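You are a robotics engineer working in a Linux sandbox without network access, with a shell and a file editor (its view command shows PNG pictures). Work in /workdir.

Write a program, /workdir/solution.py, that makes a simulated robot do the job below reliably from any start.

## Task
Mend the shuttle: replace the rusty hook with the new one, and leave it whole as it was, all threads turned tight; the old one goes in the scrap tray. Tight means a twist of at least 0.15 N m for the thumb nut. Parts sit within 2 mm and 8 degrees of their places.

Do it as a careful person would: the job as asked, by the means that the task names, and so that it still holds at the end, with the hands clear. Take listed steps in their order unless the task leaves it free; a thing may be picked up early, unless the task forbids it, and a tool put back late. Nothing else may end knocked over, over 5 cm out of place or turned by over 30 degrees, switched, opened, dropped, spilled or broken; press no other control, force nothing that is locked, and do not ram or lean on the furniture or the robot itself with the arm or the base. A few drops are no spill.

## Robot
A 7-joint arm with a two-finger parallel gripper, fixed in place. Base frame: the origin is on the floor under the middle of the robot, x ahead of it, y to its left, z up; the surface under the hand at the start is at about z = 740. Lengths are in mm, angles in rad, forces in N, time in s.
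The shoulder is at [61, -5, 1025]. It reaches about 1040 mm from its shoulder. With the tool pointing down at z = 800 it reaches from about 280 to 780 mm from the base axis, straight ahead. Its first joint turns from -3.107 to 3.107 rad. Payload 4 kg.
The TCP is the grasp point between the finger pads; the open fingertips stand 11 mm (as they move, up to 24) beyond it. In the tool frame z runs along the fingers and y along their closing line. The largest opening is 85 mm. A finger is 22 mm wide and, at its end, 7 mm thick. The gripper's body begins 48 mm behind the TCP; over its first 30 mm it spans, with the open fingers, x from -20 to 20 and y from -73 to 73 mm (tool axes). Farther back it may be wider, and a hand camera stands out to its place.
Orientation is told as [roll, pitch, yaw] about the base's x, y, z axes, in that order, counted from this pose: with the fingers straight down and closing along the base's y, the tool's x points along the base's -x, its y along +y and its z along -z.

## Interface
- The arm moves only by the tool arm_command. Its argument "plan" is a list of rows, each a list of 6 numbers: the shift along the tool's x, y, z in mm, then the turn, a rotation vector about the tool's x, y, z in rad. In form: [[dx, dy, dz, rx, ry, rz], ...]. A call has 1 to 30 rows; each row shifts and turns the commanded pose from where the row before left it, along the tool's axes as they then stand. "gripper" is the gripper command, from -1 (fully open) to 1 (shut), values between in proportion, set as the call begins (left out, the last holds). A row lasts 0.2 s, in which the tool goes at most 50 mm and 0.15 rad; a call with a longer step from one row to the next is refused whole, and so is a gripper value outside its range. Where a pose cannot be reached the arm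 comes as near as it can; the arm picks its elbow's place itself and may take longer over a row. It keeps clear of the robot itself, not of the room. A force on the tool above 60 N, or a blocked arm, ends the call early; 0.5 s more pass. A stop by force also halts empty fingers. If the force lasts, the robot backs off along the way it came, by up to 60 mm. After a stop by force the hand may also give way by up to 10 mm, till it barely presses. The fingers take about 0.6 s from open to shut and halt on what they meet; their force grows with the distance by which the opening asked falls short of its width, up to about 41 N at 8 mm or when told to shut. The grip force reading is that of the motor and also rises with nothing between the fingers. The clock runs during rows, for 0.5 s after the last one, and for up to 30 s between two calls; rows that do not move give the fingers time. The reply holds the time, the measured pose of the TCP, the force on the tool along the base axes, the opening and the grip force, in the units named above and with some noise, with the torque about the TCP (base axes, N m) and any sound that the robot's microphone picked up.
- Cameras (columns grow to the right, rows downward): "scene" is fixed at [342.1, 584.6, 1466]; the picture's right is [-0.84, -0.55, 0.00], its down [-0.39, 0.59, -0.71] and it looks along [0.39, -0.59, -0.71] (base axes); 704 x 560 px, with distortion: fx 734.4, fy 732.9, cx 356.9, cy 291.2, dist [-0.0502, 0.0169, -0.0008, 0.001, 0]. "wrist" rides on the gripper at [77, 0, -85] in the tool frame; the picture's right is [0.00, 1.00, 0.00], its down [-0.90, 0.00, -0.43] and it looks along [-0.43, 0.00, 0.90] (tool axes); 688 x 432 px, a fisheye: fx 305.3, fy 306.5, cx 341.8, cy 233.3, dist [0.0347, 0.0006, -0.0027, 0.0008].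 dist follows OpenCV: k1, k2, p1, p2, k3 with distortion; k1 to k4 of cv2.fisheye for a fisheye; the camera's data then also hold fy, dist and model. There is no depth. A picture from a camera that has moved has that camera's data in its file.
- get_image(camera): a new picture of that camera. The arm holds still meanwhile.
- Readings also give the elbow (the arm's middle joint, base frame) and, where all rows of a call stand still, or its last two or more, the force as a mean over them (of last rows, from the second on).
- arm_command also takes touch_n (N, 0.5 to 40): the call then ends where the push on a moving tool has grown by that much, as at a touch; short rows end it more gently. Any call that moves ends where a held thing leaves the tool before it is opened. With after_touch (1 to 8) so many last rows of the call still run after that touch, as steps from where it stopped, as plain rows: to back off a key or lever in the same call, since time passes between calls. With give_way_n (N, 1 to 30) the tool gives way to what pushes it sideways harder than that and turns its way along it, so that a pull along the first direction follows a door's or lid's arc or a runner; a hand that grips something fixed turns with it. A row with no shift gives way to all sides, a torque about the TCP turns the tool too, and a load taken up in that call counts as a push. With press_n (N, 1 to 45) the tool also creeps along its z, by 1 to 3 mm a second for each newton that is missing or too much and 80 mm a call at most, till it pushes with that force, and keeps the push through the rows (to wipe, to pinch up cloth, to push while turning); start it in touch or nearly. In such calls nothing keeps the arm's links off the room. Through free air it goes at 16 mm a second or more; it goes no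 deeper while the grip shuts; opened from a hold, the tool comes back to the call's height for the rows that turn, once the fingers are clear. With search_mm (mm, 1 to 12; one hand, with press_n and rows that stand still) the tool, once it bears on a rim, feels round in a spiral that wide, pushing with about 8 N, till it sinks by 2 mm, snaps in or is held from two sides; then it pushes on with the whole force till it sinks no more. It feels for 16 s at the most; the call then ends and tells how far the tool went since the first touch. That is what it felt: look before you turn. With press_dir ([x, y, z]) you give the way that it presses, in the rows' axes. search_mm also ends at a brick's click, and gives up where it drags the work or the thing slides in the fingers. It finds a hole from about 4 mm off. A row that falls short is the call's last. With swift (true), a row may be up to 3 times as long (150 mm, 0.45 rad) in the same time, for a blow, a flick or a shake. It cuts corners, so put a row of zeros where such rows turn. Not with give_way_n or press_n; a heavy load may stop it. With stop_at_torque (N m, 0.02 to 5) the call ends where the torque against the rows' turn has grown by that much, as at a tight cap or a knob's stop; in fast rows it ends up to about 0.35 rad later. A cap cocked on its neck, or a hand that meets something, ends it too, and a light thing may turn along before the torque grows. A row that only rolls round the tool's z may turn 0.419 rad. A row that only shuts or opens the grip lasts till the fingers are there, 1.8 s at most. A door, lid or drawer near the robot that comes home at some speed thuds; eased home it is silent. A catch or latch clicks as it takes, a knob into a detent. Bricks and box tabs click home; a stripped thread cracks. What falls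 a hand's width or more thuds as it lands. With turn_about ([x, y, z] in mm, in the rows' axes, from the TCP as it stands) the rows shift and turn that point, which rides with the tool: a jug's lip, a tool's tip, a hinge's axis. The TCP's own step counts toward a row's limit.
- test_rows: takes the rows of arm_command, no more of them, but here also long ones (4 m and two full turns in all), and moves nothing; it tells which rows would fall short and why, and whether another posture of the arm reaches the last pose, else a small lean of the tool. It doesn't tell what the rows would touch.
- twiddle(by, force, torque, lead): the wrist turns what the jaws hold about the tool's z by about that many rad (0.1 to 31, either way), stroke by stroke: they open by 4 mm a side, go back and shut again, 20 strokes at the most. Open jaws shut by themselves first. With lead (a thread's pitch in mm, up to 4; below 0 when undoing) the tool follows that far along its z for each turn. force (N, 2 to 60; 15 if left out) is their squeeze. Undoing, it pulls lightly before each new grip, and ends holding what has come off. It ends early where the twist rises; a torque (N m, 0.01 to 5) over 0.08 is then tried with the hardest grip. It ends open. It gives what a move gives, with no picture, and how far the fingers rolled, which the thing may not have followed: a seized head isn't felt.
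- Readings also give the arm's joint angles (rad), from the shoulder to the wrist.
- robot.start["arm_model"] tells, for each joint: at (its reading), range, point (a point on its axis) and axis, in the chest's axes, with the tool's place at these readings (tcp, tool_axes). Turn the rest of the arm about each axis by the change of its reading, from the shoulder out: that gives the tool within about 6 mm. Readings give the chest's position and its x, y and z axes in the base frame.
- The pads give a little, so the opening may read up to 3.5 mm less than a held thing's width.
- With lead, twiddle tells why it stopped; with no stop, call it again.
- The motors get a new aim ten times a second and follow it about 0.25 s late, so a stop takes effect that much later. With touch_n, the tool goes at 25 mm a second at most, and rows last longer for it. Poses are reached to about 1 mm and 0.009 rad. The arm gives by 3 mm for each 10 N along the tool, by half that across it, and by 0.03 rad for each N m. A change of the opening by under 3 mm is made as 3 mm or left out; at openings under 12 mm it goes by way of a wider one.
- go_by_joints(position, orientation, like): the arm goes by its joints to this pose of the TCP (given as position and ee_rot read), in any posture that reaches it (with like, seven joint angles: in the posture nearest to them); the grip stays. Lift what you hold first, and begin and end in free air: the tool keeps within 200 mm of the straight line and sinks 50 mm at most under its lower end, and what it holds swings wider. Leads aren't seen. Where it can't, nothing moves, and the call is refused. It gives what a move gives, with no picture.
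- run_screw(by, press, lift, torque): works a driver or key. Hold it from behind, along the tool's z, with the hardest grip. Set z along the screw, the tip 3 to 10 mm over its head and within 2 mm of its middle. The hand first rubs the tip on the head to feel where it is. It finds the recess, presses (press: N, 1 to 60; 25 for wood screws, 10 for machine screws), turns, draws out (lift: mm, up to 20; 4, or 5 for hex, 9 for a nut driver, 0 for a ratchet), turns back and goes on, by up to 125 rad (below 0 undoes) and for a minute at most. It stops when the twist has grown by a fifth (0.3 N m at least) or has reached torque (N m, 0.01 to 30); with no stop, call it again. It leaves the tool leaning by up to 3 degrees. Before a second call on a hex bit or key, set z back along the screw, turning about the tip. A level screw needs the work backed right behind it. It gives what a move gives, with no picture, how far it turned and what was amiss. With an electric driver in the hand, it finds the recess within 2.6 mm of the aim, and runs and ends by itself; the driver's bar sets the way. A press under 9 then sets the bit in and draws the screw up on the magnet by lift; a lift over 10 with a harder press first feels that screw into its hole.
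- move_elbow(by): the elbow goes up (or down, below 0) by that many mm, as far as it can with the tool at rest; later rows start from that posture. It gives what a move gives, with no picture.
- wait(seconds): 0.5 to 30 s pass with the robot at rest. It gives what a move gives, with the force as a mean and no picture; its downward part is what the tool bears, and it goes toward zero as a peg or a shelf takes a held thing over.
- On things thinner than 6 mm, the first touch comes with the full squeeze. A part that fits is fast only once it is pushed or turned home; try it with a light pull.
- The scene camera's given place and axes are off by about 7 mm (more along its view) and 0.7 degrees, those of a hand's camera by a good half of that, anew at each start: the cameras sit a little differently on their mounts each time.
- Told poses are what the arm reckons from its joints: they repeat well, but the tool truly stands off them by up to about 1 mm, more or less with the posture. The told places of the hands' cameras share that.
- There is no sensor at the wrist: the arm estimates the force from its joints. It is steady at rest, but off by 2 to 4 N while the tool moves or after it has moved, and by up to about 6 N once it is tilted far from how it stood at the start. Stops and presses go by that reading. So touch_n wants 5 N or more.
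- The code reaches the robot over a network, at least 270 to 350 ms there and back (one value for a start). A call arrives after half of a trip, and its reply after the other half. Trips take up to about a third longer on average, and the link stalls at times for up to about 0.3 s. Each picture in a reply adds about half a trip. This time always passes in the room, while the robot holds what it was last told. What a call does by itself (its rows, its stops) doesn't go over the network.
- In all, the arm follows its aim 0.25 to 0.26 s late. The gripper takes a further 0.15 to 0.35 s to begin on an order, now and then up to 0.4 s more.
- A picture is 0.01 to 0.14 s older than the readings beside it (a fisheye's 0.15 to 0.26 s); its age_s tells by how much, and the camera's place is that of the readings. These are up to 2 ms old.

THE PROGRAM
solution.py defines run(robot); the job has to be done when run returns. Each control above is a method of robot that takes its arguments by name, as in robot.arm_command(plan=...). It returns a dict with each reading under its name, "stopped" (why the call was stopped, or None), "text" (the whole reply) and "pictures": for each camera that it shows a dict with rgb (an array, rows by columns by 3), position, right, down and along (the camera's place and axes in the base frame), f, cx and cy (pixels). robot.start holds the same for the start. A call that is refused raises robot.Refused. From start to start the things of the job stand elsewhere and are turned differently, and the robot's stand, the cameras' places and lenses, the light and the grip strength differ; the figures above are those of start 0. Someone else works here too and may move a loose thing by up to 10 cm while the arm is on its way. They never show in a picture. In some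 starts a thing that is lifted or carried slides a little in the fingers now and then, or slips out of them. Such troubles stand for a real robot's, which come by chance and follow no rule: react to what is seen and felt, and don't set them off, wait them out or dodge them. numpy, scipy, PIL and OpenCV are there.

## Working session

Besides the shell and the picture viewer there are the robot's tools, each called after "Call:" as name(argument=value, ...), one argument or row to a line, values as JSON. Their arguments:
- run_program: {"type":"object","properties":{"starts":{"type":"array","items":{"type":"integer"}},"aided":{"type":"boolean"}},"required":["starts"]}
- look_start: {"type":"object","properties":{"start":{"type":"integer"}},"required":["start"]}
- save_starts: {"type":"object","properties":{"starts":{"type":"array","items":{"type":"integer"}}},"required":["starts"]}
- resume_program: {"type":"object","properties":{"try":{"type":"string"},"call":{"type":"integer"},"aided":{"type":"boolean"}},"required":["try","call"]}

Start 0 reads:
t: 0.0
position: [452.3, -83.5, 1064.7]
ee_rot: [-0.002, -0.002, 0.001]
contact_force: [0.0, 0.0, 0.0]
torque: [0.0, 0.0, 0.0]
opening: 85.1
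grip_force: 0.0
joint angles: [0.096, 0.223, 0.394, 1.557, -0.086, 1.377, -2.834]
elbow: [156.0, 3.0, 1434.9]
chest position: [0.1, 0.0, 1024.8]
chest axes: [[1.0, 0.0004, 0.0], [-0.0004, 1.0, 0.0], [0.0, 0.0, 1.0]]
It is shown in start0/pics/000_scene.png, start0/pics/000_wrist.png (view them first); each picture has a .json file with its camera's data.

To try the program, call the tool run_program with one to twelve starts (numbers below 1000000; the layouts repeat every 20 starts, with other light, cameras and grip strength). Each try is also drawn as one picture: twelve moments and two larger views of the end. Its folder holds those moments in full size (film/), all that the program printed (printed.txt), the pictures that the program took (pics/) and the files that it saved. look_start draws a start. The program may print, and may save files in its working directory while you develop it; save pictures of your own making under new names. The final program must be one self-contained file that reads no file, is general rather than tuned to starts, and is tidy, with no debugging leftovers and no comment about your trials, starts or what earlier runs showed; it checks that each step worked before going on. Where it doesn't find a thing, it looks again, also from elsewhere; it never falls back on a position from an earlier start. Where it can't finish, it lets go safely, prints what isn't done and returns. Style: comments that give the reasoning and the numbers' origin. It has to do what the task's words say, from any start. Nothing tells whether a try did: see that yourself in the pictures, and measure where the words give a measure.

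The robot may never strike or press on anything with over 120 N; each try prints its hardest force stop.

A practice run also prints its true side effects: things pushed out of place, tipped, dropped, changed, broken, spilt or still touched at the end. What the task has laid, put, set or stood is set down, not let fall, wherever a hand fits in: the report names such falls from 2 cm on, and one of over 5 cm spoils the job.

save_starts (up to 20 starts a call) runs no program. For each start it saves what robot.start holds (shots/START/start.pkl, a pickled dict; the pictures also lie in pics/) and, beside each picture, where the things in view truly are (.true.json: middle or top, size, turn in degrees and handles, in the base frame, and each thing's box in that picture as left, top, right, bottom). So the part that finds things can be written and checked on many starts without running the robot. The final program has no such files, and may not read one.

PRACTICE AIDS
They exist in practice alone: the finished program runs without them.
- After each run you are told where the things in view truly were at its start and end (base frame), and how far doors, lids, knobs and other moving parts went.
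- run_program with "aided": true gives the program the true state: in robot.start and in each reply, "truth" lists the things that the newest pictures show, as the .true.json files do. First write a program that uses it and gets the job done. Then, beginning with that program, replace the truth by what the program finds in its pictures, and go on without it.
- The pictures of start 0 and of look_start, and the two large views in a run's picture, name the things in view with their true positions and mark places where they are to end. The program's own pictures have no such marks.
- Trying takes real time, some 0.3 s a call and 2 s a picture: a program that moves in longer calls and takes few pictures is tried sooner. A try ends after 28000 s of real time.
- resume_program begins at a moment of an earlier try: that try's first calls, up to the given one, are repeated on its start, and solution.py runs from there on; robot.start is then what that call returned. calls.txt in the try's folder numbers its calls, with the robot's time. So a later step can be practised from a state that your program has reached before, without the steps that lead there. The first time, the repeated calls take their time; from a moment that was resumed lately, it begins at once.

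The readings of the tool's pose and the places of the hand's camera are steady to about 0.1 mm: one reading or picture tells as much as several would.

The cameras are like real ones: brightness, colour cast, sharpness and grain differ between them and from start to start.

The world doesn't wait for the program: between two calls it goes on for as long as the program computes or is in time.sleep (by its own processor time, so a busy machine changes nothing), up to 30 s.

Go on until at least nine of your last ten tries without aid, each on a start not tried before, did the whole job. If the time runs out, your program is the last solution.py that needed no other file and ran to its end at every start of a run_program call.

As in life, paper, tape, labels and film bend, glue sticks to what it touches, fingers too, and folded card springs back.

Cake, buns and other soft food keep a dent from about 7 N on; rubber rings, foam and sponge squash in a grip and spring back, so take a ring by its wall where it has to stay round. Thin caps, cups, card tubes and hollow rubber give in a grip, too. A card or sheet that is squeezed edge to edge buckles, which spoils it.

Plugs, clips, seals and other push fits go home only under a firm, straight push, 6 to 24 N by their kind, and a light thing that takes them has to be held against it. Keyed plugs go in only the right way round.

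```bash
cd /workdir; ls -laR . | head -50; cat start0/pics/*.json; nproc; free -g; python3 -c "import cv2, scipy, numpy; print(cv2.__version__, scipy.__version__, numpy.__version__)"
```

```text
.:
total 16
drwxr-xr-x  4 agent agent 4096 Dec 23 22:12 .
drwxr-xr-x 22 root  root  4096 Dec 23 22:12 ..
drwxr-xr-x  2 agent agent 4096 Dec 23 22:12 pics
drwxr-xr-x  3 agent agent 4096 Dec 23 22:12 start0

./pics:
total 8
drwxr-xr-x 2 agent agent 4096 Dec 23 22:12 .
drwxr-xr-x 4 agent agent 4096 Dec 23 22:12 ..

./start0:
total 12
drwxr-xr-x 3 agent agent 4096 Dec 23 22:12 .
drwxr-xr-x 4 agent agent 4096 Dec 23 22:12 ..
drwxr-xr-x 2 agent agent 4096 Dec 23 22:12 pics

./start0/pics:
total 996
drwxr-xr-x 2 agent agent   4096 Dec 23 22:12 .
drwxr-xr-x 3 agent agent   4096 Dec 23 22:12 ..
-rw-r--r-- 1 agent agent    274 Jan  1  1970 000_scene.json
-rw-r--r-- 1 agent agent 596488 Jan  1  1970 000_scene.png
-rw-r--r-- 1 agent agent    266 Jan  1  1970 000_wrist.json
-rw-r--r-- 1 agent agent 402193 Jan  1  1970 000_wrist.png
{"position": [342.1, 584.6, 1466.0], "right": [-0.8376, -0.5463, 0.0], "down": [-0.3855, 0.591, -0.7086], "along": [0.3871, -0.5935, -0.7056], "f": 734.4, "cx": 356.9, "cy": 291.2, "fy": 732.9, "dist": [-0.0502, 0.0169, -0.0008, 0.001, 0], "model": "radial", "age_s": 0.114}{"position": [374.8, -83.1, 1149.4], "right": [-0.003, 1.0, -0.0005], "down": [0.9022, 0.003, 0.4314], "along": [0.4314, 0.001, -0.9022], "f": 305.3, "cx": 341.8, "cy": 233.3, "fy": 306.5, "dist": [0.0347, 0.0006, -0.0027, 0.0008], "model": "fisheye", "age_s": 0.22}2
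               total        used        free      shared  buff/cache   available
Mem:               3           0           3           0           0           3
Swap:              0           0           0
4.12.0 1.16.1 2.3.5
```

View /workdir/start0/pics/000_scene.png

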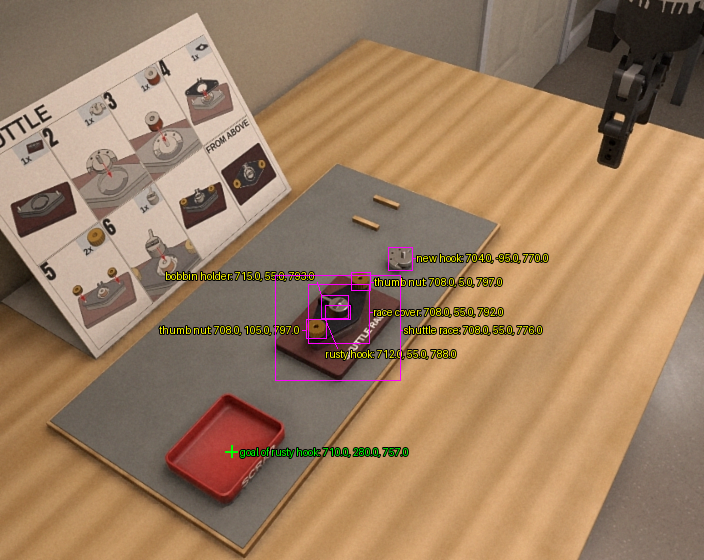

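View /workdir/start0/pics/000_wrist.png

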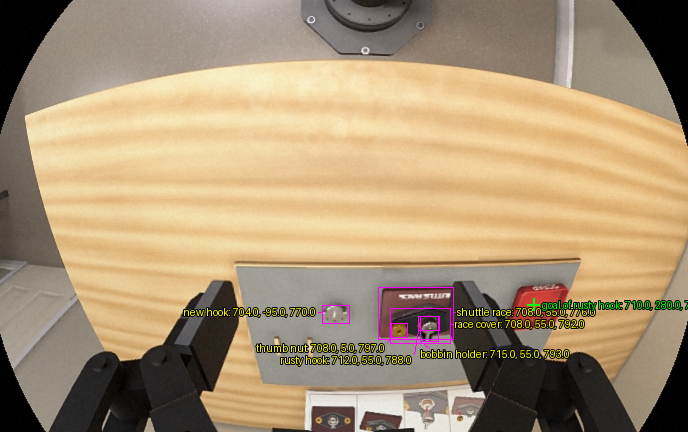

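Call:
save_starts(
  starts=[0,1,2,3,4,5,6,7,8,9,10,11,12,13,14,15,16,17,18,19],
)

```text
shots/0: start.pkl, pics/000_scene.true.json, pics/000_wrist.true.json
shots/1: start.pkl, pics/000_scene.true.json, pics/000_wrist.true.json
shots/2: start.pkl, pics/000_scene.true.json, pics/000_wrist.true.json
shots/3: start.pkl, pics/000_scene.true.json, pics/000_wrist.true.json
shots/4: start.pkl, pics/000_scene.true.json, pics/000_wrist.true.json
shots/5: start.pkl, pics/000_scene.true.json, pics/000_wrist.true.json
shots/6: start.pkl, pics/000_scene.true.json, pics/000_wrist.true.json
shots/7: start.pkl, pics/000_scene.true.json, pics/000_wrist.true.json
shots/8: start.pkl, pics/000_scene.true.json, pics/000_wrist.true.json
shots/9: start.pkl, pics/000_scene.true.json, pics/000_wrist.true.json
shots/10: start.pkl, pics/000_scene.true.json, pics/000_wrist.true.json
shots/11: start.pkl, pics/000_scene.true.json, pics/000_wrist.true.json
shots/12: start.pkl, pics/000_scene.true.json, pics/000_wrist.true.json
shots/13: start.pkl, pics/000_scene.true.json, pics/000_wrist.true.json
shots/14: start.pkl, pics/000_scene.true.json, pics/000_wrist.true.json
shots/15: start.pkl, pics/000_scene.true.json, pics/000_wrist.true.json
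shots/16: start.pkl, pics/000_scene.true.json, pics/000_wrist.true.json
shots/17: start.pkl, pics/000_scene.true.json, pics/000_wrist.true.json
shots/18: start.pkl, pics/000_scene.true.json, pics/000_wrist.true.json
shots/19: start.pkl, pics/000_scene.true.json, pics/000_wrist.true.json
```

```bash
cd /workdir; ls -la shots/0 shots/0/pics; cat shots/0/pics/000_scene.true.json; echo; python3 -c "
import pickle
s=pickle.load(open('shots/0/start.pkl','rb'))
for k,v in s.items():
    if k=='pictures':
        for c,p in v.items(): print(c,{a:(b if a!='rgb' else b.shape) for a,b in p.items()})
    else: print(k,v)
"
```

```text
shots/0:
total 2044
drwxr-xr-x  3 agent agent    4096 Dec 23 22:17 .
drwxr-xr-x 22 agent agent    4096 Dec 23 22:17 ..
drwxr-xr-x  2 agent agent    4096 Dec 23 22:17 pics
-rw-r--r--  1 agent agent 2077251 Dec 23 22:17 start.pkl

shots/0/pics:
total 1040
drwxr-xr-x 2 agent agent   4096 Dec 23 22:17 .
drwxr-xr-x 3 agent agent   4096 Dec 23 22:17 ..
-rw-r--r-- 1 agent agent    274 Jan  1  1970 000_scene.json
-rw-r--r-- 1 agent agent 616906 Jan  1  1970 000_scene.png
-rw-r--r-- 1 agent agent   1294 Jan  1  1970 000_scene.true.json
-rw-r--r-- 1 agent agent    266 Jan  1  1970 000_wrist.json
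-rw-r--r-- 1 agent agent 420068 Jan  1  1970 000_wrist.png
-rw-r--r-- 1 agent agent   1265 Jan  1  1970 000_wrist.true.json
{"time_s": 0.0, "things": [{"name": "new hook", "centre": [704.0, -95.0, 770.0], "size": [43.0, 35.0, 17.0], "yaw": -90.0, "tilt": 0, "foot_top_z": [761.0, 778.0], "box": [388, 247, 412, 270]}, {"name": "race cover", "centre": [708.0, 55.0, 792.0], "size": [122.0, 58.0, 15.0], "yaw": -90.0, "tilt": 0, "foot_top_z": [785.0, 800.0], "box": [308, 284, 369, 343]}, {"name": "bobbin holder", "centre": [715.0, 55.0, 793.0], "size": [25.0, 38.0, 16.0], "yaw": -90.0, "tilt": 0, "foot_top_z": [785.0, 801.0], "box": [321, 295, 348, 318]}, {"name": "thumb nut", "centre": [708.0, 105.0, 797.0], "size": [24.0, 24.0, 14.0], "yaw": -90.0, "tilt": 0, "foot_top_z": [790.0, 804.0], "box": [306, 319, 326, 338]}, {"name": "thumb nut", "centre": [708.0, 5.0, 797.0], "size": [24.0, 24.0, 14.0], "yaw": -90.0, "tilt": 0, "foot_top_z": [790.0, 804.0], "box": [351, 272, 370, 290]}, {"name": "rusty hook", "centre": [712.0, 55.0, 788.0], "size": [43.0, 35.0, 17.0], "yaw": -90.0, "tilt": 0, "foot_top_z": [779.0, 796.0], "box": [325, 305, 350, 319]}, {"name": "scrap", "top": [710.0, 280.0, 757.0], "size": [104.0, 84.0], "yaw": -90.0}, {"name": "shuttle race", "centre": [708.0, 55.0, 776.0], "size": [150.0, 100.0, 46.0], "yaw": -90.0, "tilt": 0, "foot_top_z": [753.0, 799.0], "box": [275, 275, 400, 380]}]}
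stopped None
text t: 0.0
position: [452.3, -83.5, 1064.7]
ee_rot: [-0.002, -0.002, 0.001]
contact_force: [0.0, 0.0, 0.0]
torque: [0.0, 0.0, 0.0]
opening: 85.1
grip_force: 0.0
joint angles: [0.096, 0.223, 0.394, 1.557, -0.086, 1.377, -2.834]
elbow: [156.0, 3.0, 1434.9]
chest position: [0.1, 0.0, 1024.8]
chest axes: [[1.0, 0.0004, 0.0], [-0.0004, 1.0, 0.0], [0.0, 0.0, 1.0]]
t 0.0
position [452.3, -83.5, 1064.7]
ee_rot [-0.002, -0.002, 0.001]
contact_force [0.0, 0.0, 0.0]
torque [0.0, 0.0, 0.0]
opening 85.1
grip_force 0.0
joint angles [0.096, 0.223, 0.394, 1.557, -0.086, 1.377, -2.834]
elbow [156.0, 3.0, 1434.9]
chest position [0.1, 0.0, 1024.8]
chest axes [[1.0, 0.0004, 0.0], [-0.0004, 1.0, 0.0], [0.0, 0.0, 1.0]]
scene {'position': array([ 342.1,  584.6, 1466. ]), 'right': array([-0.8376, -0.5463,  0.    ]), 'down': array([-0.3855,  0.591 , -0.7086]), 'along': array([ 0.3871, -0.5935, -0.7056]), 'f': 734.4, 'cx': 356.9, 'cy': 291.2, 'fy': 732.9, 'dist': array([-0.0502,  0.0169, -0.0008,  0.001 ,  0.    ]), 'model': 'radial', 'age_s': 0.114, 'rgb': (560, 704, 3)}
wrist {'position': array([ 374.8,  -83.1, 1149.4]), 'right': array([-3.e-03,  1.e+00, -5.e-04]), 'down': array([0.9022, 0.003 , 0.4314]), 'along': array([ 0.4314,  0.001 , -0.9022]), 'f': 305.3, 'cx': 341.8, 'cy': 233.3, 'fy': 306.5, 'dist': array([ 0.0347,  0.0006, -0.0027,  0.0008]), 'model': 'fisheye', 'age_s': 0.22, 'rgb': (432, 688, 3)}
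arm_model {'at': [0.09652, 0.22323, 0.39462, 1.55631, -0.08622, 1.37776, -2.83511], 'range': [[-3.05433, 3.05433], [-2.19911, 2.19911], [-3.05433, 3.05433], [0.03491, 2.53073], [-3.05433, 3.05433], [-2.04204, 2.04204], [-3.05433, 3.05433]], 'point': [[60.0, 0.0, -128.4], [60.5, -5.3, 0.0], [107.5, -7.2, 205.2], [155.7, 3.4, 409.8], [352.6, -52.1, 369.6], [451.9, -83.2, 349.4], [452.1, -83.3, 182.0]], 'axis': [[0.0, 0.0, 1.0], [-0.0964, 0.9953, 0.0], [-0.2204, -0.0214, -0.9752], [0.2841, 0.955, -0.0851], [-0.9362, 0.2954, 0.1902], [0.3008, 0.9537, -0.0006], [-0.0014, 0.0011, 1.0]], 'slides': [False, False, False, False, False, False, False], 'tcp': [452.3, -83.4, 39.9], 'tool_axes': [[-1.0, -0.0009, -0.0014], [-0.0009, 1.0, -0.0011], [0.0014, -0.0011, -1.0]]}
```

```bash
cd /workdir; python3 -c "
import pickle, cv2, numpy as np
for cam in ['scene','wrist']:
  for h in range(2):
    ims=[]
    for i in range(h*10,h*10+10):
        s=pickle.load(open(f'shots/{i}/start.pkl','rb'))
        im=s['pictures'][cam]['rgb'][:,:,::-1].copy()
        print(i,cam,im.shape,s['position'],s['ee_rot'],s['pictures'][cam]['position'])
        im=cv2.resize(im,(500,400 if cam=='scene' else 314),interpolation=cv2.INTER_AREA)
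        cv2.putText(im,str(i),(5,25),0,1,(0,255,0),2)
        ims.append(im)
    ims+= [ims[0]*0]*2
    cv2.imwrite(f'pics/all_{cam}{h}.png',np.vstack([np.hstack(ims[r*4:r*4+4]) for r in range(3)]))
"
```

```text
0 scene (560, 704, 3) [452.3, -83.5, 1064.7] [-0.002, -0.002, 0.001] [ 342.1  584.6 1466. ]
1 scene (560, 704, 3) [459.4, -24.7, 1018.0] [0.0, -0.002, -0.002] [ 335.3  399.4 1588.4]
2 scene (560, 704, 3) [262.4, 377.7, 1043.2] [0.0, 0.0, 0.002] [ 247.3 -199.7 1616. ]
3 scene (560, 704, 3) [454.6, 297.7, 1040.1] [0.002, 0.0, 0.002] [ 402.5  557.1 1539.7]
4 scene (560, 704, 3) [459.6, 15.7, 1038.3] [0.0, -0.001, -0.002] [ 440.8  520.6 1566.7]
5 scene (560, 704, 3) [426.9, 170.2, 1014.5] [0.0, 0.0, 0.0] [ 267.1 -444.  1330.3]
6 scene (560, 704, 3) [348.7, 299.7, 1101.1] [0.0, 0.0, 0.0] [ 208.2 -470.5 1330.3]
7 scene (560, 704, 3) [443.5, -122.0, 1041.1] [0.0, 0.0, 0.002] [ 278.   342.8 1567.5]
8 scene (560, 704, 3) [319.7, 348.1, 1034.4] [0.0, 0.0, 0.0] [ 348.  -791.7 1595.1]
9 scene (560, 704, 3) [532.5, -91.7, 1022.7] [0.0, 0.0, 0.004] [ 202.7  665.3 1334.2]
10 scene (560, 704, 3) [485.2, -244.5, 1027.0] [0.0, 0.0, 0.0] [ 466.  -414.1 1568.8]
11 scene (560, 704, 3) [437.7, -322.1, 1063.7] [0.0, 0.0, 0.002] [ 233.8  476.4 1458.9]
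12 scene (560, 704, 3) [459.5, 18.9, 1039.8] [0.0, 0.0, 0.0] [ 175.7  654.3 1309.3]
13 scene (560, 704, 3) [346.7, 254.4, 1056.0] [-0.002, 0.002, -0.002] [ 208.3  595.8 1447.2]
14 scene (560, 704, 3) [278.3, 356.6, 1028.1] [0.0, 0.0, 0.0] [  -4.  -384.8 1833.8]
15 scene (560, 704, 3) [331.3, -307.5, 1036.3] [0.0, 0.0, 0.0] [ 211.4  563.6 1886.5]
16 scene (560, 704, 3) [329.0, 321.6, 1079.9] [0.0, 0.0, 0.0] [ 221.9 -445.6 1458.7]
17 scene (560, 704, 3) [426.6, -328.9, 1003.5] [0.0, 0.004, 0.003] [ 347.9  627.3 1404.6]
18 scene (560, 704, 3) [349.7, 297.2, 1053.5] [-0.002, 0.0, 0.002] [ 439.9 -515.7 1457.8]
19 scene (560, 704, 3) [354.1, 307.2, 1056.2] [0.0, 0.0, 0.0] [  67.3 -601.5 1705.3]
0 wrist (432, 688, 3) [452.3, -83.5, 1064.7] [-0.002, -0.002, 0.001] [ 374.8  -83.1 1149.4]
1 wrist (432, 688, 3) [459.4, -24.7, 1018.0] [0.0, -0.002, -0.002] [ 383.   -24.7 1102.7]
2 wrist (432, 688, 3) [262.4, 377.7, 1043.2] [0.0, 0.0, 0.002] [ 186.6  378.  1126.1]
3 wrist (432, 688, 3) [454.6, 297.7, 1040.1] [0.002, 0.0, 0.002] [ 377.8  296.7 1124.7]
4 wrist (432, 688, 3) [459.6, 15.7, 1038.3] [0.0, -0.001, -0.002] [ 382.6   16.4 1122.7]
5 wrist (432, 688, 3) [426.9, 170.2, 1014.5] [0.0, 0.0, 0.0] [ 350.8  170.3 1099. ]
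6 wrist (432, 688, 3) [348.7, 299.7, 1101.1] [0.0, 0.0, 0.0] [ 271.2  299.1 1185.9]
7 wrist (432, 688, 3) [443.5, -122.0, 1041.1] [0.0, 0.0, 0.002] [ 366.5 -121.7 1125.8]
8 wrist (432, 688, 3) [319.7, 348.1, 1034.4] [0.0, 0.0, 0.0] [ 242.2  347.3 1119. ]
9 wrist (432, 688, 3) [532.5, -91.7, 1022.7] [0.0, 0.0, 0.004] [ 455.3  -91.6 1107.6]
10 wrist (432, 688, 3) [485.2, -244.5, 1027.0] [0.0, 0.0, 0.0] [ 409.4 -244.3 1111.5]
11 wrist (432, 688, 3) [437.7, -322.1, 1063.7] [0.0, 0.0, 0.002] [ 361.3 -322.3 1148. ]
12 wrist (432, 688, 3) [459.5, 18.9, 1039.8] [0.0, 0.0, 0.0] [ 383.2   18.7 1124.6]
13 wrist (432, 688, 3) [346.7, 254.4, 1056.0] [-0.002, 0.002, -0.002] [ 270.5  254.9 1141. ]
14 wrist (432, 688, 3) [278.3, 356.6, 1028.1] [0.0, 0.0, 0.0] [ 201.   356.3 1112.6]
15 wrist (432, 688, 3) [331.3, -307.5, 1036.3] [0.0, 0.0, 0.0] [ 255.  -308.6 1121. ]
16 wrist (432, 688, 3) [329.0, 321.6, 1079.9] [0.0, 0.0, 0.0] [ 250.9  320.8 1163.9]
17 wrist (432, 688, 3) [426.6, -328.9, 1003.5] [0.0, 0.004, 0.003] [ 350.9 -329.2 1088.4]
18 wrist (432, 688, 3) [349.7, 297.2, 1053.5] [-0.002, 0.0, 0.002] [ 272.4  297.3 1138.2]
19 wrist (432, 688, 3) [354.1, 307.2, 1056.2] [0.0, 0.0, 0.0] [ 278.3  306.8 1140.8]
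```

View /workdir/pics/all_scene0.png

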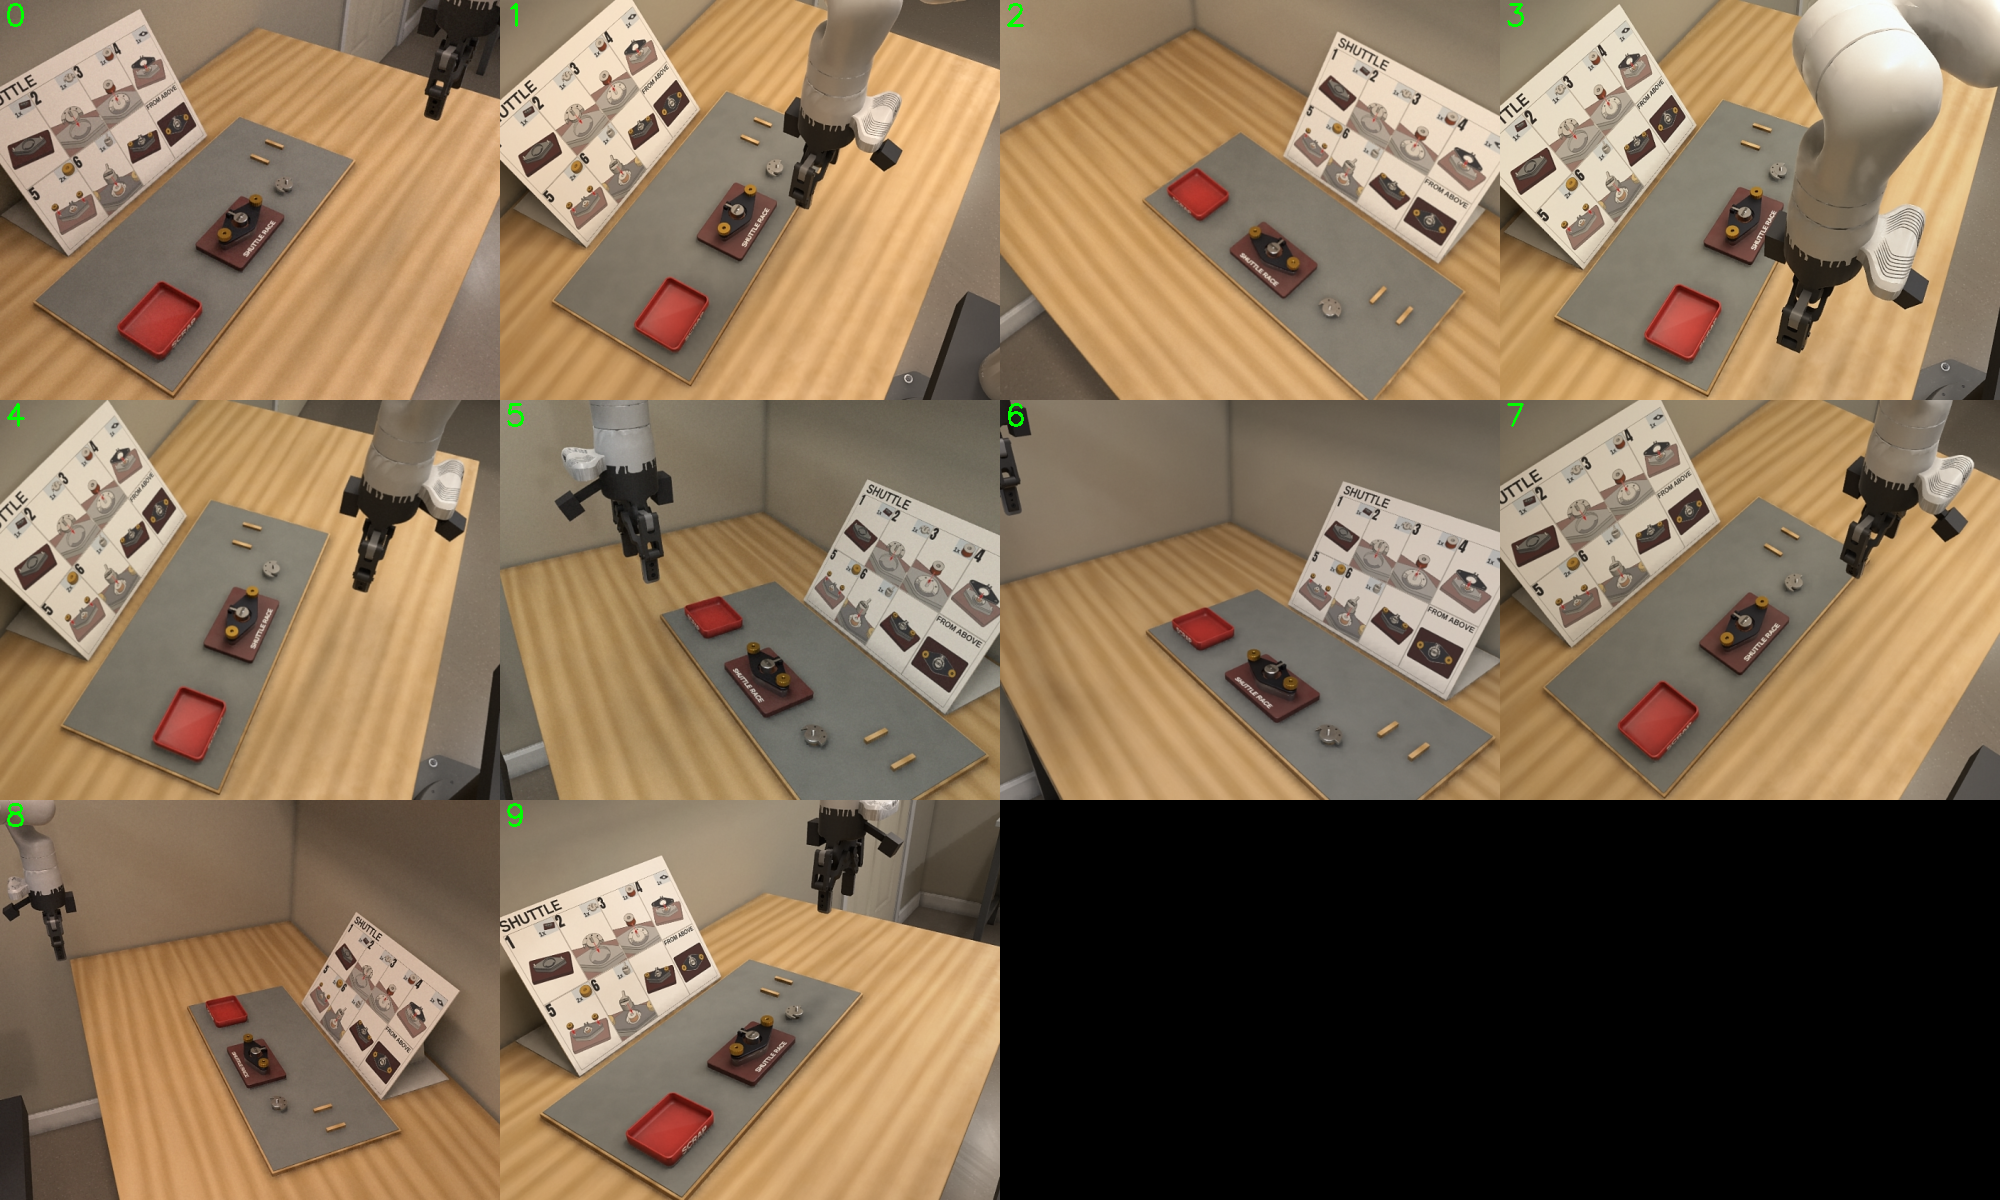

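View /workdir/pics/all_scene1.png

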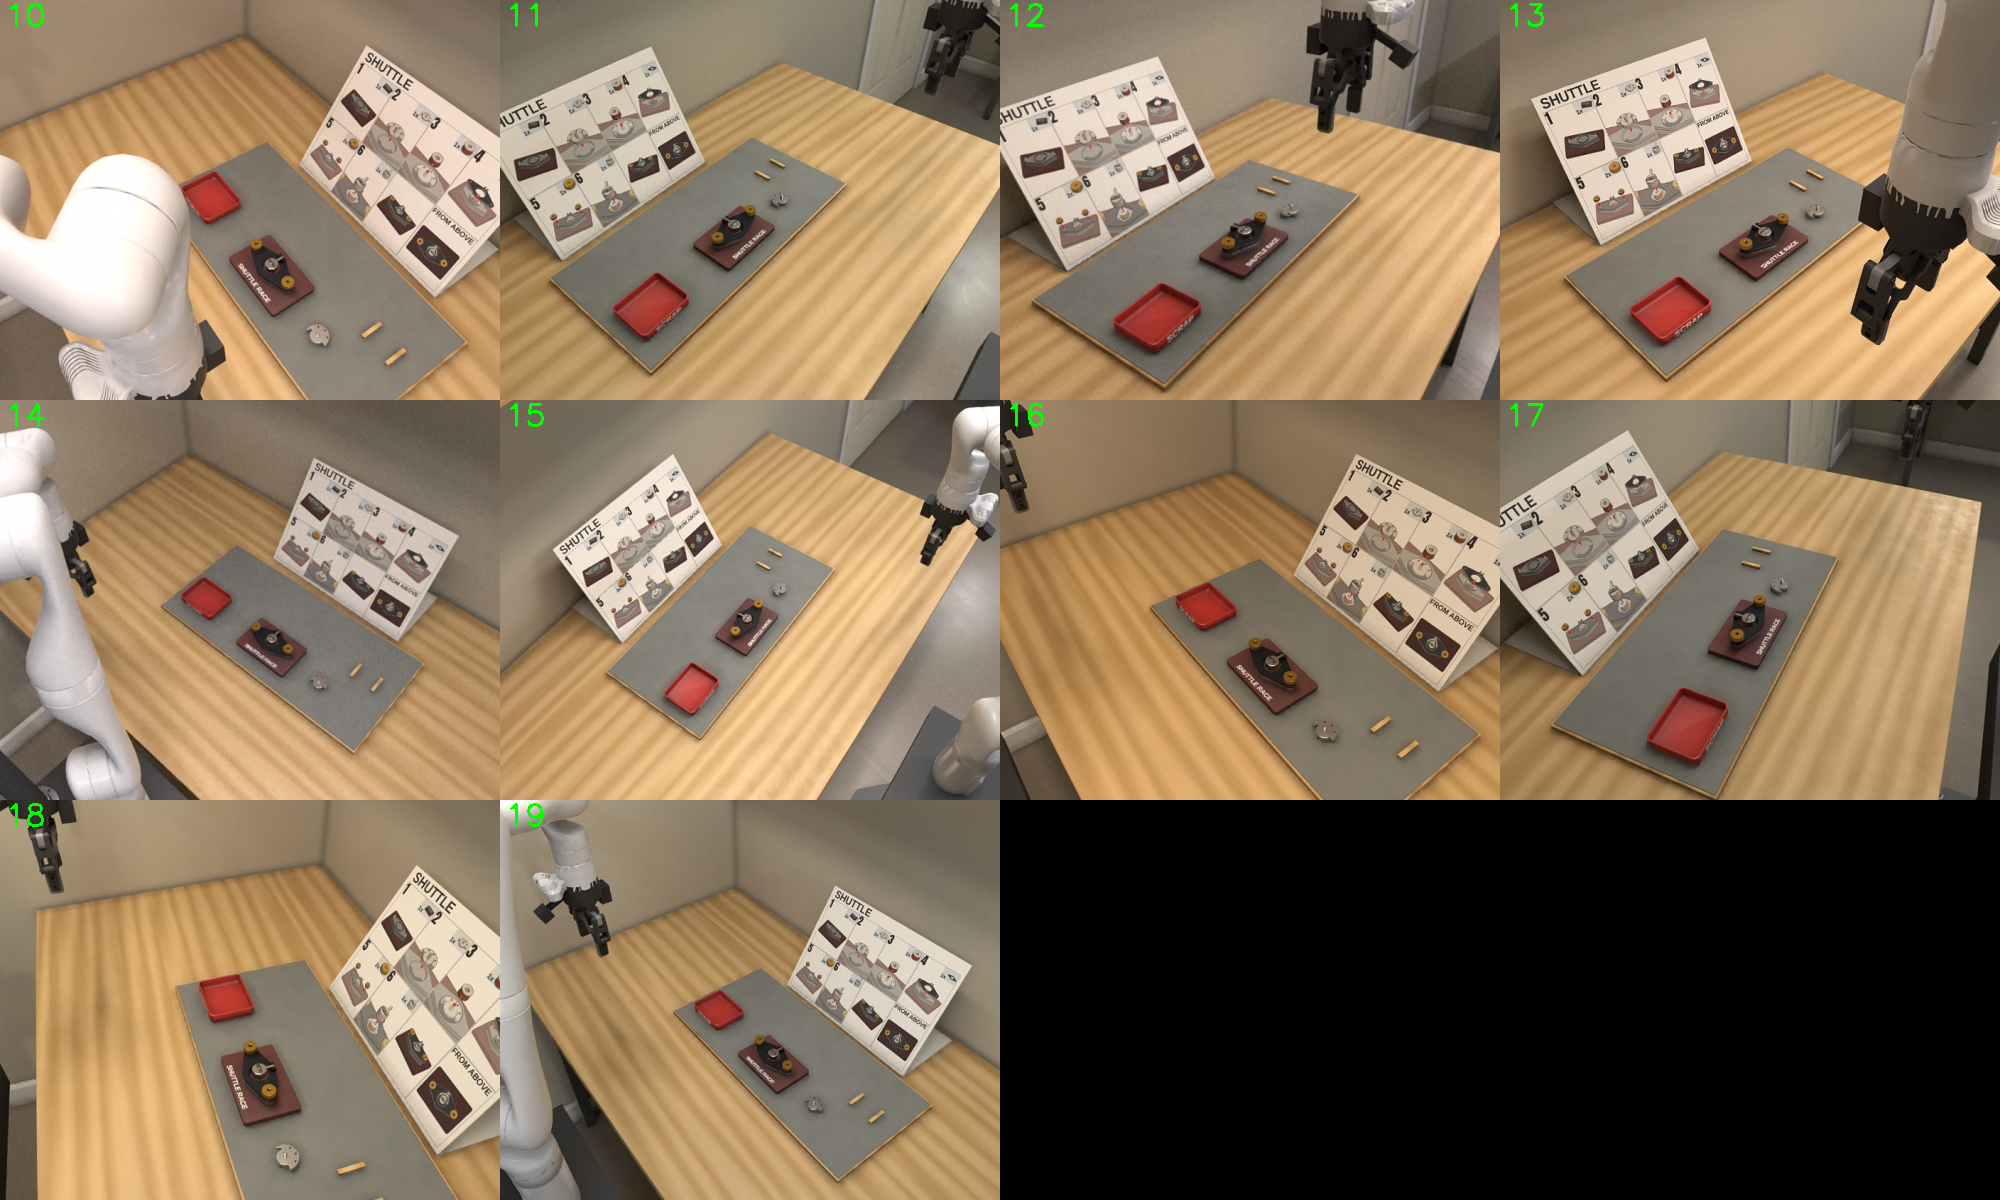

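```bash
cd /workdir; python3 -c "
import json
for i in range(20):
    d={}
    for c in ['scene','wrist']:
        t=json.load(open(f'shots/{i}/pics/000_{c}.true.json'))['things']
        if len(t)>len(d): d=t
    print(i)
    for x in d: print('   ',x['name'],x.get('centre',x.get('top')),x['size'],x['yaw'],x.get('foot_top_z',''))
" | head -200 | cut -c1-100 | awk 'NR<=45'
python3 -c "
import json,numpy as np
for i in range(20):
    d={}
    for c in ['scene','wrist']:
        t=json.load(open(f'/workdir/shots/{i}/pics/000_{c}.true.json'))['things']
        if len(t)>len(d): d=t
    D={x['name']:x for x in d}
    r=D['shuttle race']; c=np.array(r['centre']); a=np.radians(r['yaw']); R=np.array([[np.cos(a),np.sin(a)],[-np.sin(a),np.cos(a)]])
    s=f'{i} {c} {r[\"yaw\"]} {r[\"size\"]} '
    for n in ['new hook','scrap','rusty hook','bobbin holder']:
        if n in D:
            x=D[n]; p=np.array(x.get('centre',x.get('top')))-c
            s+=f'| {n[:5]} {np.round(R@p[:2])} {x[\"yaw\"]-r[\"yaw\"]:.0f} '
    print(s)
"
```

```text
0
    new hook [704.0, -95.0, 770.0] [43.0, 35.0, 17.0] -90.0 [761.0, 778.0]
    race cover [708.0, 55.0, 792.0] [122.0, 58.0, 15.0] -90.0 [785.0, 800.0]
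    bobbin holder [715.0, 55.0, 793.0] [25.0, 38.0, 16.0] -90.0 [785.0, 801.0]
    thumb nut [708.0, 105.0, 797.0] [24.0, 24.0, 14.0] -90.0 [790.0, 804.0]
    thumb nut [708.0, 5.0, 797.0] [24.0, 24.0, 14.0] -90.0 [790.0, 804.0]
    rusty hook [712.0, 55.0, 788.0] [43.0, 35.0, 17.0] -90.0 [779.0, 796.0]
    scrap [710.0, 280.0, 757.0] [104.0, 84.0] -90.0 
    shuttle race [708.0, 55.0, 776.0] [150.0, 100.0, 46.0] -90.0 [753.0, 799.0]
1
    new hook [604.0, -195.0, 770.0] [43.0, 35.0, 17.0] -90.0 [761.0, 778.0]
    race cover [608.0, -45.0, 792.0] [122.0, 58.0, 15.0] -90.0 [785.0, 800.0]
    bobbin holder [615.0, -45.0, 793.0] [25.0, 38.0, 16.0] -90.0 [785.0, 801.0]
    thumb nut [608.0, 5.0, 797.0] [24.0, 24.0, 14.0] -90.0 [790.0, 804.0]
    thumb nut [608.0, -95.0, 797.0] [24.0, 24.0, 14.0] -90.0 [790.0, 804.0]
    rusty hook [612.0, -45.0, 788.0] [43.0, 35.0, 17.0] -90.0 [779.0, 796.0]
    scrap [610.0, 180.0, 757.0] [104.0, 84.0] -90.0 
    shuttle race [608.0, -45.0, 776.0] [150.0, 100.0, 46.0] -90.0 [753.0, 799.0]
    shuttle repair board [670.0, -45.0, 750.0] [620.0, 300.0, 21.0] -90.0 [740.0, 761.0]
    scrap tray [610.0, 180.0, 764.0] [110.0, 90.0, 22.0] -90.0 [753.0, 775.0]
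2
    new hook [654.0, 5.0, 770.0] [43.0, 35.0, 17.0] -90.0 [761.0, 778.0]
    race cover [658.0, 155.0, 792.0] [122.0, 58.0, 15.0] -90.0 [785.0, 800.0]
    bobbin holder [665.0, 155.0, 793.0] [25.0, 38.0, 16.0] -90.0 [785.0, 801.0]
    thumb nut [658.0, 205.0, 797.0] [24.0, 24.0, 14.0] -90.0 [790.0, 804.0]
    thumb nut [658.0, 105.0, 797.0] [24.0, 24.0, 14.0] -90.0 [790.0, 804.0]
    rusty hook [662.0, 155.0, 788.0] [43.0, 35.0, 17.0] -90.0 [779.0, 796.0]
    scrap [660.0, 380.0, 757.0] [104.0, 84.0] -90.0 
3
    new hook [654.0, -95.0, 770.0] [43.0, 35.0, 17.0] -90.0 [761.0, 778.0]
    race cover [658.0, 55.0, 792.0] [122.0, 58.0, 15.0] -90.0 [785.0, 800.0]
    bobbin holder [665.0, 55.0, 793.0] [25.0, 38.0, 16.0] -90.0 [785.0, 801.0]
    thumb nut [658.0, 105.0, 797.0] [24.0, 24.0, 14.0] -90.0 [790.0, 804.0]
    thumb nut [658.0, 5.0, 797.0] [24.0, 24.0, 14.0] -90.0 [790.0, 804.0]
    rusty hook [662.0, 55.0, 788.0] [43.0, 35.0, 17.0] -90.0 [779.0, 796.0]
    scrap [660.0, 280.0, 757.0] [104.0, 84.0] -90.0 
    scrap tray [660.0, 280.0, 764.0] [110.0, 90.0, 22.0] -90.0 [753.0, 775.0]
    shuttle race [658.0, 55.0, 776.0] [150.0, 100.0, 46.0] -90.0 [753.0, 799.0]
4
    new hook [654.0, -145.0, 770.0] [43.0, 35.0, 17.0] -90.0 [761.0, 778.0]
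    race cover [658.0, 5.0, 792.0] [122.0, 58.0, 15.0] -90.0 [785.0, 800.0]
    bobbin holder [665.0, 5.0, 793.0] [25.0, 38.0, 16.0] -90.0 [785.0, 801.0]
    thumb nut [658.0, 55.0, 797.0] [24.0, 24.0, 14.0] -90.0 [790.0, 804.0]
    thumb nut [658.0, -45.0, 797.0] [24.0, 24.0, 14.0] -90.0 [790.0, 804.0]
    rusty hook [662.0, 5.0, 788.0] [43.0, 35.0, 17.0] -90.0 [779.0, 796.0]
0 [708.  55. 776.] -90.0 [150.0, 100.0, 46.0] | new h [150.  -4.] 0 | scrap [-225.    2.] 0 | rusty [0. 4.] 0 | bobbi [0. 7.] 0 
1 [608. -45. 776.] -90.0 [150.0, 100.0, 46.0] | new h [150.  -4.] 0 | scrap [-225.    2.] 0 | rusty [0. 4.] 0 | bobbi [0. 7.] 0 Traceback (most recent call last):
  File "<string>", line 9, in <module>
    r=D['shuttle race']; c=np.array(r['centre']); a=np.radians(r['yaw']); R=np.array([[np.cos(a),np.sin(a)],[-np.sin(a),np.cos(a)]])
      ~^^^^^^^^^^^^^^^^
KeyError: 'shuttle race'
```

```bash
cd /workdir; python3 -c "
import json,numpy as np,pickle
for i in range(20):
    D={}
    for c in ['scene','wrist']:
        t=json.load(open(f'/workdir/shots/{i}/pics/000_{c}.true.json'))['things']
        D.update({x['name']:x for x in t})
    r=D['race cover']; c=np.array(r['centre']); a=np.radians(r['yaw']); R=np.array([[np.cos(a),np.sin(a)],[-np.sin(a),np.cos(a)]])
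    s=f'{i} {c} {r[\"yaw\"]} '
    for n in ['new hook','scrap','rusty hook','bobbin holder']:
        if n in D:
            x=D[n]; p=np.array(x.get('centre',x.get('top')))-c
            s+=f'| {n[:5]} {np.round(R@p[:2])} {x[\"yaw\"]-r[\"yaw\"]:.0f} '
    st=pickle.load(open(f'shots/{i}/start.pkl','rb'))
    print(s, st['chest position'], st['joint angles'], st['pictures']['wrist']['f'],[k for k in D if k not in ['new hook','scrap','rusty hook','bobbin holder','race cover','thumb nut','shuttle race','scrap tray']])
"
python3 -c "
import cv2
im=cv2.imread('shots/10/pics/000_scene.png')
cv2.imwrite('pics/a.png',cv2.resize(im[50:430,410:704],None,fx=3.5,fy=3.5,interpolation=cv2.INTER_CUBIC))
"
```

```text
0 [708.  55. 792.] -90.0 | new h [150.  -4.] 0 | scrap [-225.    2.] 0 | rusty [0. 4.] 0 | bobbi [0. 7.] 0  [0.1, 0.0, 1024.8] [0.096, 0.223, 0.394, 1.557, -0.086, 1.377, -2.834] 305.3 []
1 [608. -45. 792.] -90.0 | new h [150.  -4.] 0 | scrap [-225.    2.] 0 | rusty [0. 4.] 0 | bobbi [0. 7.] 0  [0.1, -0.0, 1024.9] [2.143, -0.756, 1.499, 1.691, 0.754, 1.531, 2.433] 305.3 ['shuttle repair board']
2 [658. 155. 792.] -90.0 | new h [150.  -4.] 0 | scrap [-225.    2.] 0 | rusty [0. 4.] 0 | bobbi [0. 7.] 0  [-0.0, -0.1, 1024.7] [1.066, 0.297, -0.012, 1.513, 0.003, 1.332, 2.063] 305.3 []
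3 [658.  55. 792.] -90.0 | new h [150.  -4.] 0 | scrap [-225.    2.] 0 | rusty [0. 4.] 0 | bobbi [0. 7.] 0  [0.1, 0.0, 1024.8] [0.529, 0.463, -0.188, 1.285, 0.084, 1.401, 2.431] 305.3 []
4 [658.   5. 792.] -90.0 | new h [150.  -4.] 0 | scrap [-225.    2.] 0 | rusty [0. 4.] 0 | bobbi [0. 7.] 0  [0.1, 0.2, 1024.8] [-0.803, 0.819, -1.702, 1.588, 0.813, 1.655, 2.269] 305.3 ['shuttle repair board']
5 [608. 105. 792.] -90.0 | new h [150.  -4.] 0 | scrap [-225.    2.] 0 | rusty [0. 4.] 0 | bobbi [0. 7.] 0  [0.0, -0.1, 1024.8] [-0.072, 0.337, -0.681, 1.639, 0.222, 1.246, 2.489] 305.3 ['shuttle repair board']
6 [658.  55. 792.] -90.0 | new h [150.  -4.] 0 | scrap [-225.    2.] 0 | rusty [0. 4.] 0 | bobbi [0. 7.] 0  [0.1, 0.3, 1024.7] [0.778, 0.246, -0.028, 1.395, 0.005, 1.499, 2.335] 305.3 []
7 [608. -45. 792.] -90.0 | new h [150.  -4.] 0 | scrap [-225.    2.] 0 | rusty [0. 4.] 0 | bobbi [0. 7.] 0  [0.1, 0.3, 1024.8] [0.131, 0.253, 0.574, 1.616, -0.141, 1.314, -2.677] 305.3 ['shuttle repair board']
8 [708. 105. 792.] -90.0 | new h [150.  -4.] 0 | scrap [-225.    2.] 0 | rusty [0. 4.] 0 | bobbi [0. 7.] 0  [-0.3, 0.1, 1024.7] [0.916, 0.316, -0.012, 1.517, 0.003, 1.309, 2.213] 305.3 []
9 [608.  55. 792.] -90.0 | new h [150.  -4.] 0 | scrap [-225.    2.] 0 | rusty [0. 4.] 0 | bobbi [0. 7.] 0  [-0.2, -0.1, 1024.8] [0.281, 0.497, 0.777, 1.4, -0.347, 1.386, -2.641] 305.3 ['shuttle repair board']
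10 [758. -45. 792.] -90.0 | new h [150.  -4.] 0 | scrap [-225.    2.] 0 | rusty [0. 4.] 0 | bobbi [0. 7.] 0  [0.0, -0.0, 1024.6] [-0.148, 0.487, 0.618, 1.351, -0.279, 1.389, -2.381] 305.3 []
11 [658.   5. 792.] -90.0 | new h [150.  -4.] 0 | scrap [-225.    2.] 0 | rusty [0. 4.] 0 | bobbi [0. 7.] 0  [0.1, -0.1, 1024.8] [-0.531, 0.454, 0.3, 1.225, -0.131, 1.48, -2.327] 305.3 []
12 [608.  55. 792.] -90.0 | new h [150.  -4.] 0 | scrap [-225.    2.] 0 | rusty [0. 4.] 0 | bobbi [0. 7.] 0  [-0.1, -0.1, 1024.7] [-0.716, 0.433, -1.117, 1.587, 0.394, 1.372, 2.698] 305.3 ['shuttle repair board']
13 [708.  55. 792.] -90.0 | new h [150.  -4.] 0 | scrap [-225.    2.] 0 | rusty [0. 4.] 0 | bobbi [0. 7.] 0  [0.1, -0.2, 1024.8] [0.578, 0.194, -0.176, 1.613, 0.035, 1.34, 2.381] 305.3 []
14 [558.  55. 792.] -90.0 | new h [150.  -4.] 0 | scrap [-225.    2.] 0 | rusty [0. 4.] 0 | bobbi [0. 7.] 0  [0.2, -0.0, 1024.7] [1.018, 0.283, -0.002, 1.583, 0.0, 1.276, 2.122] 305.3 []
15 [658. -45. 792.] -90.0 | new h [150.  -4.] 0 | scrap [-225.    2.] 0 | rusty [0. 4.] 0 | bobbi [0. 7.] 0  [-0.1, -0.1, 1024.7] [-0.846, 0.258, 0.007, 1.588, -0.002, 1.295, -2.288] 305.3 []
16 [608.   5. 792.] -90.0 | new h [150.  -4.] 0 | scrap [-225.    2.] 0 | rusty [0. 4.] 0 | bobbi [0. 7.] 0  [0.1, -0.2, 1024.9] [0.864, 0.258, -0.009, 1.447, 0.002, 1.436, 2.269] 305.3 []
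17 [608.  55. 792.] -90.0 | new h [150.  -4.] 0 | scrap [-225.    2.] 0 | rusty [0. 4.] 0 | bobbi [0. 7.] 0  [-0.1, 0.1, 1024.7] [-0.515, 0.478, 0.349, 1.388, -0.161, 1.304, -2.269] 305.3 []
18 [608.   5. 792.] -90.0 | new h [150.  -4.] 0 | scrap [-225.    2.] 0 | rusty [0. 4.] 0 | bobbi [0. 7.] 0  [-0.1, -0.1, 1024.8] [0.75, 0.264, -0.059, 1.525, 0.016, 1.354, 2.334] 305.3 []
19 [608.   5. 792.] -90.0 | new h [150.  -4.] 0 | scrap [-225.    2.] 0 | rusty [0. 4.] 0 | bobbi [0. 7.] 0  [0.1, 0.1, 1024.7] [0.737, 0.286, -0.093, 1.487, 0.026, 1.368, 2.313] 305.3 []
```

Call:
look_start(
  start=2,
)

```text
t: 0.0
position: [262.4, 377.7, 1043.2]
ee_rot: [0.0, 0.0, 0.002]
contact_force: [0.0, 0.0, 0.0]
torque: [0.0, 0.0, 0.0]
opening: 85.1
grip_force: 0.1
joint angles: [1.066, 0.297, -0.012, 1.513, 0.003, 1.332, 2.063]
elbow: [124.1, 105.1, 1427.0]
chest position: [-0.0, -0.1, 1024.7]
chest axes: [[1.0, 0.0004, 0.0], [-0.0004, 1.0, 0.0], [0.0, 0.0, 1.0]]
pictures: runs/002_start2/pics/000_scene.png, runs/002_start2/pics/000_wrist.png
```

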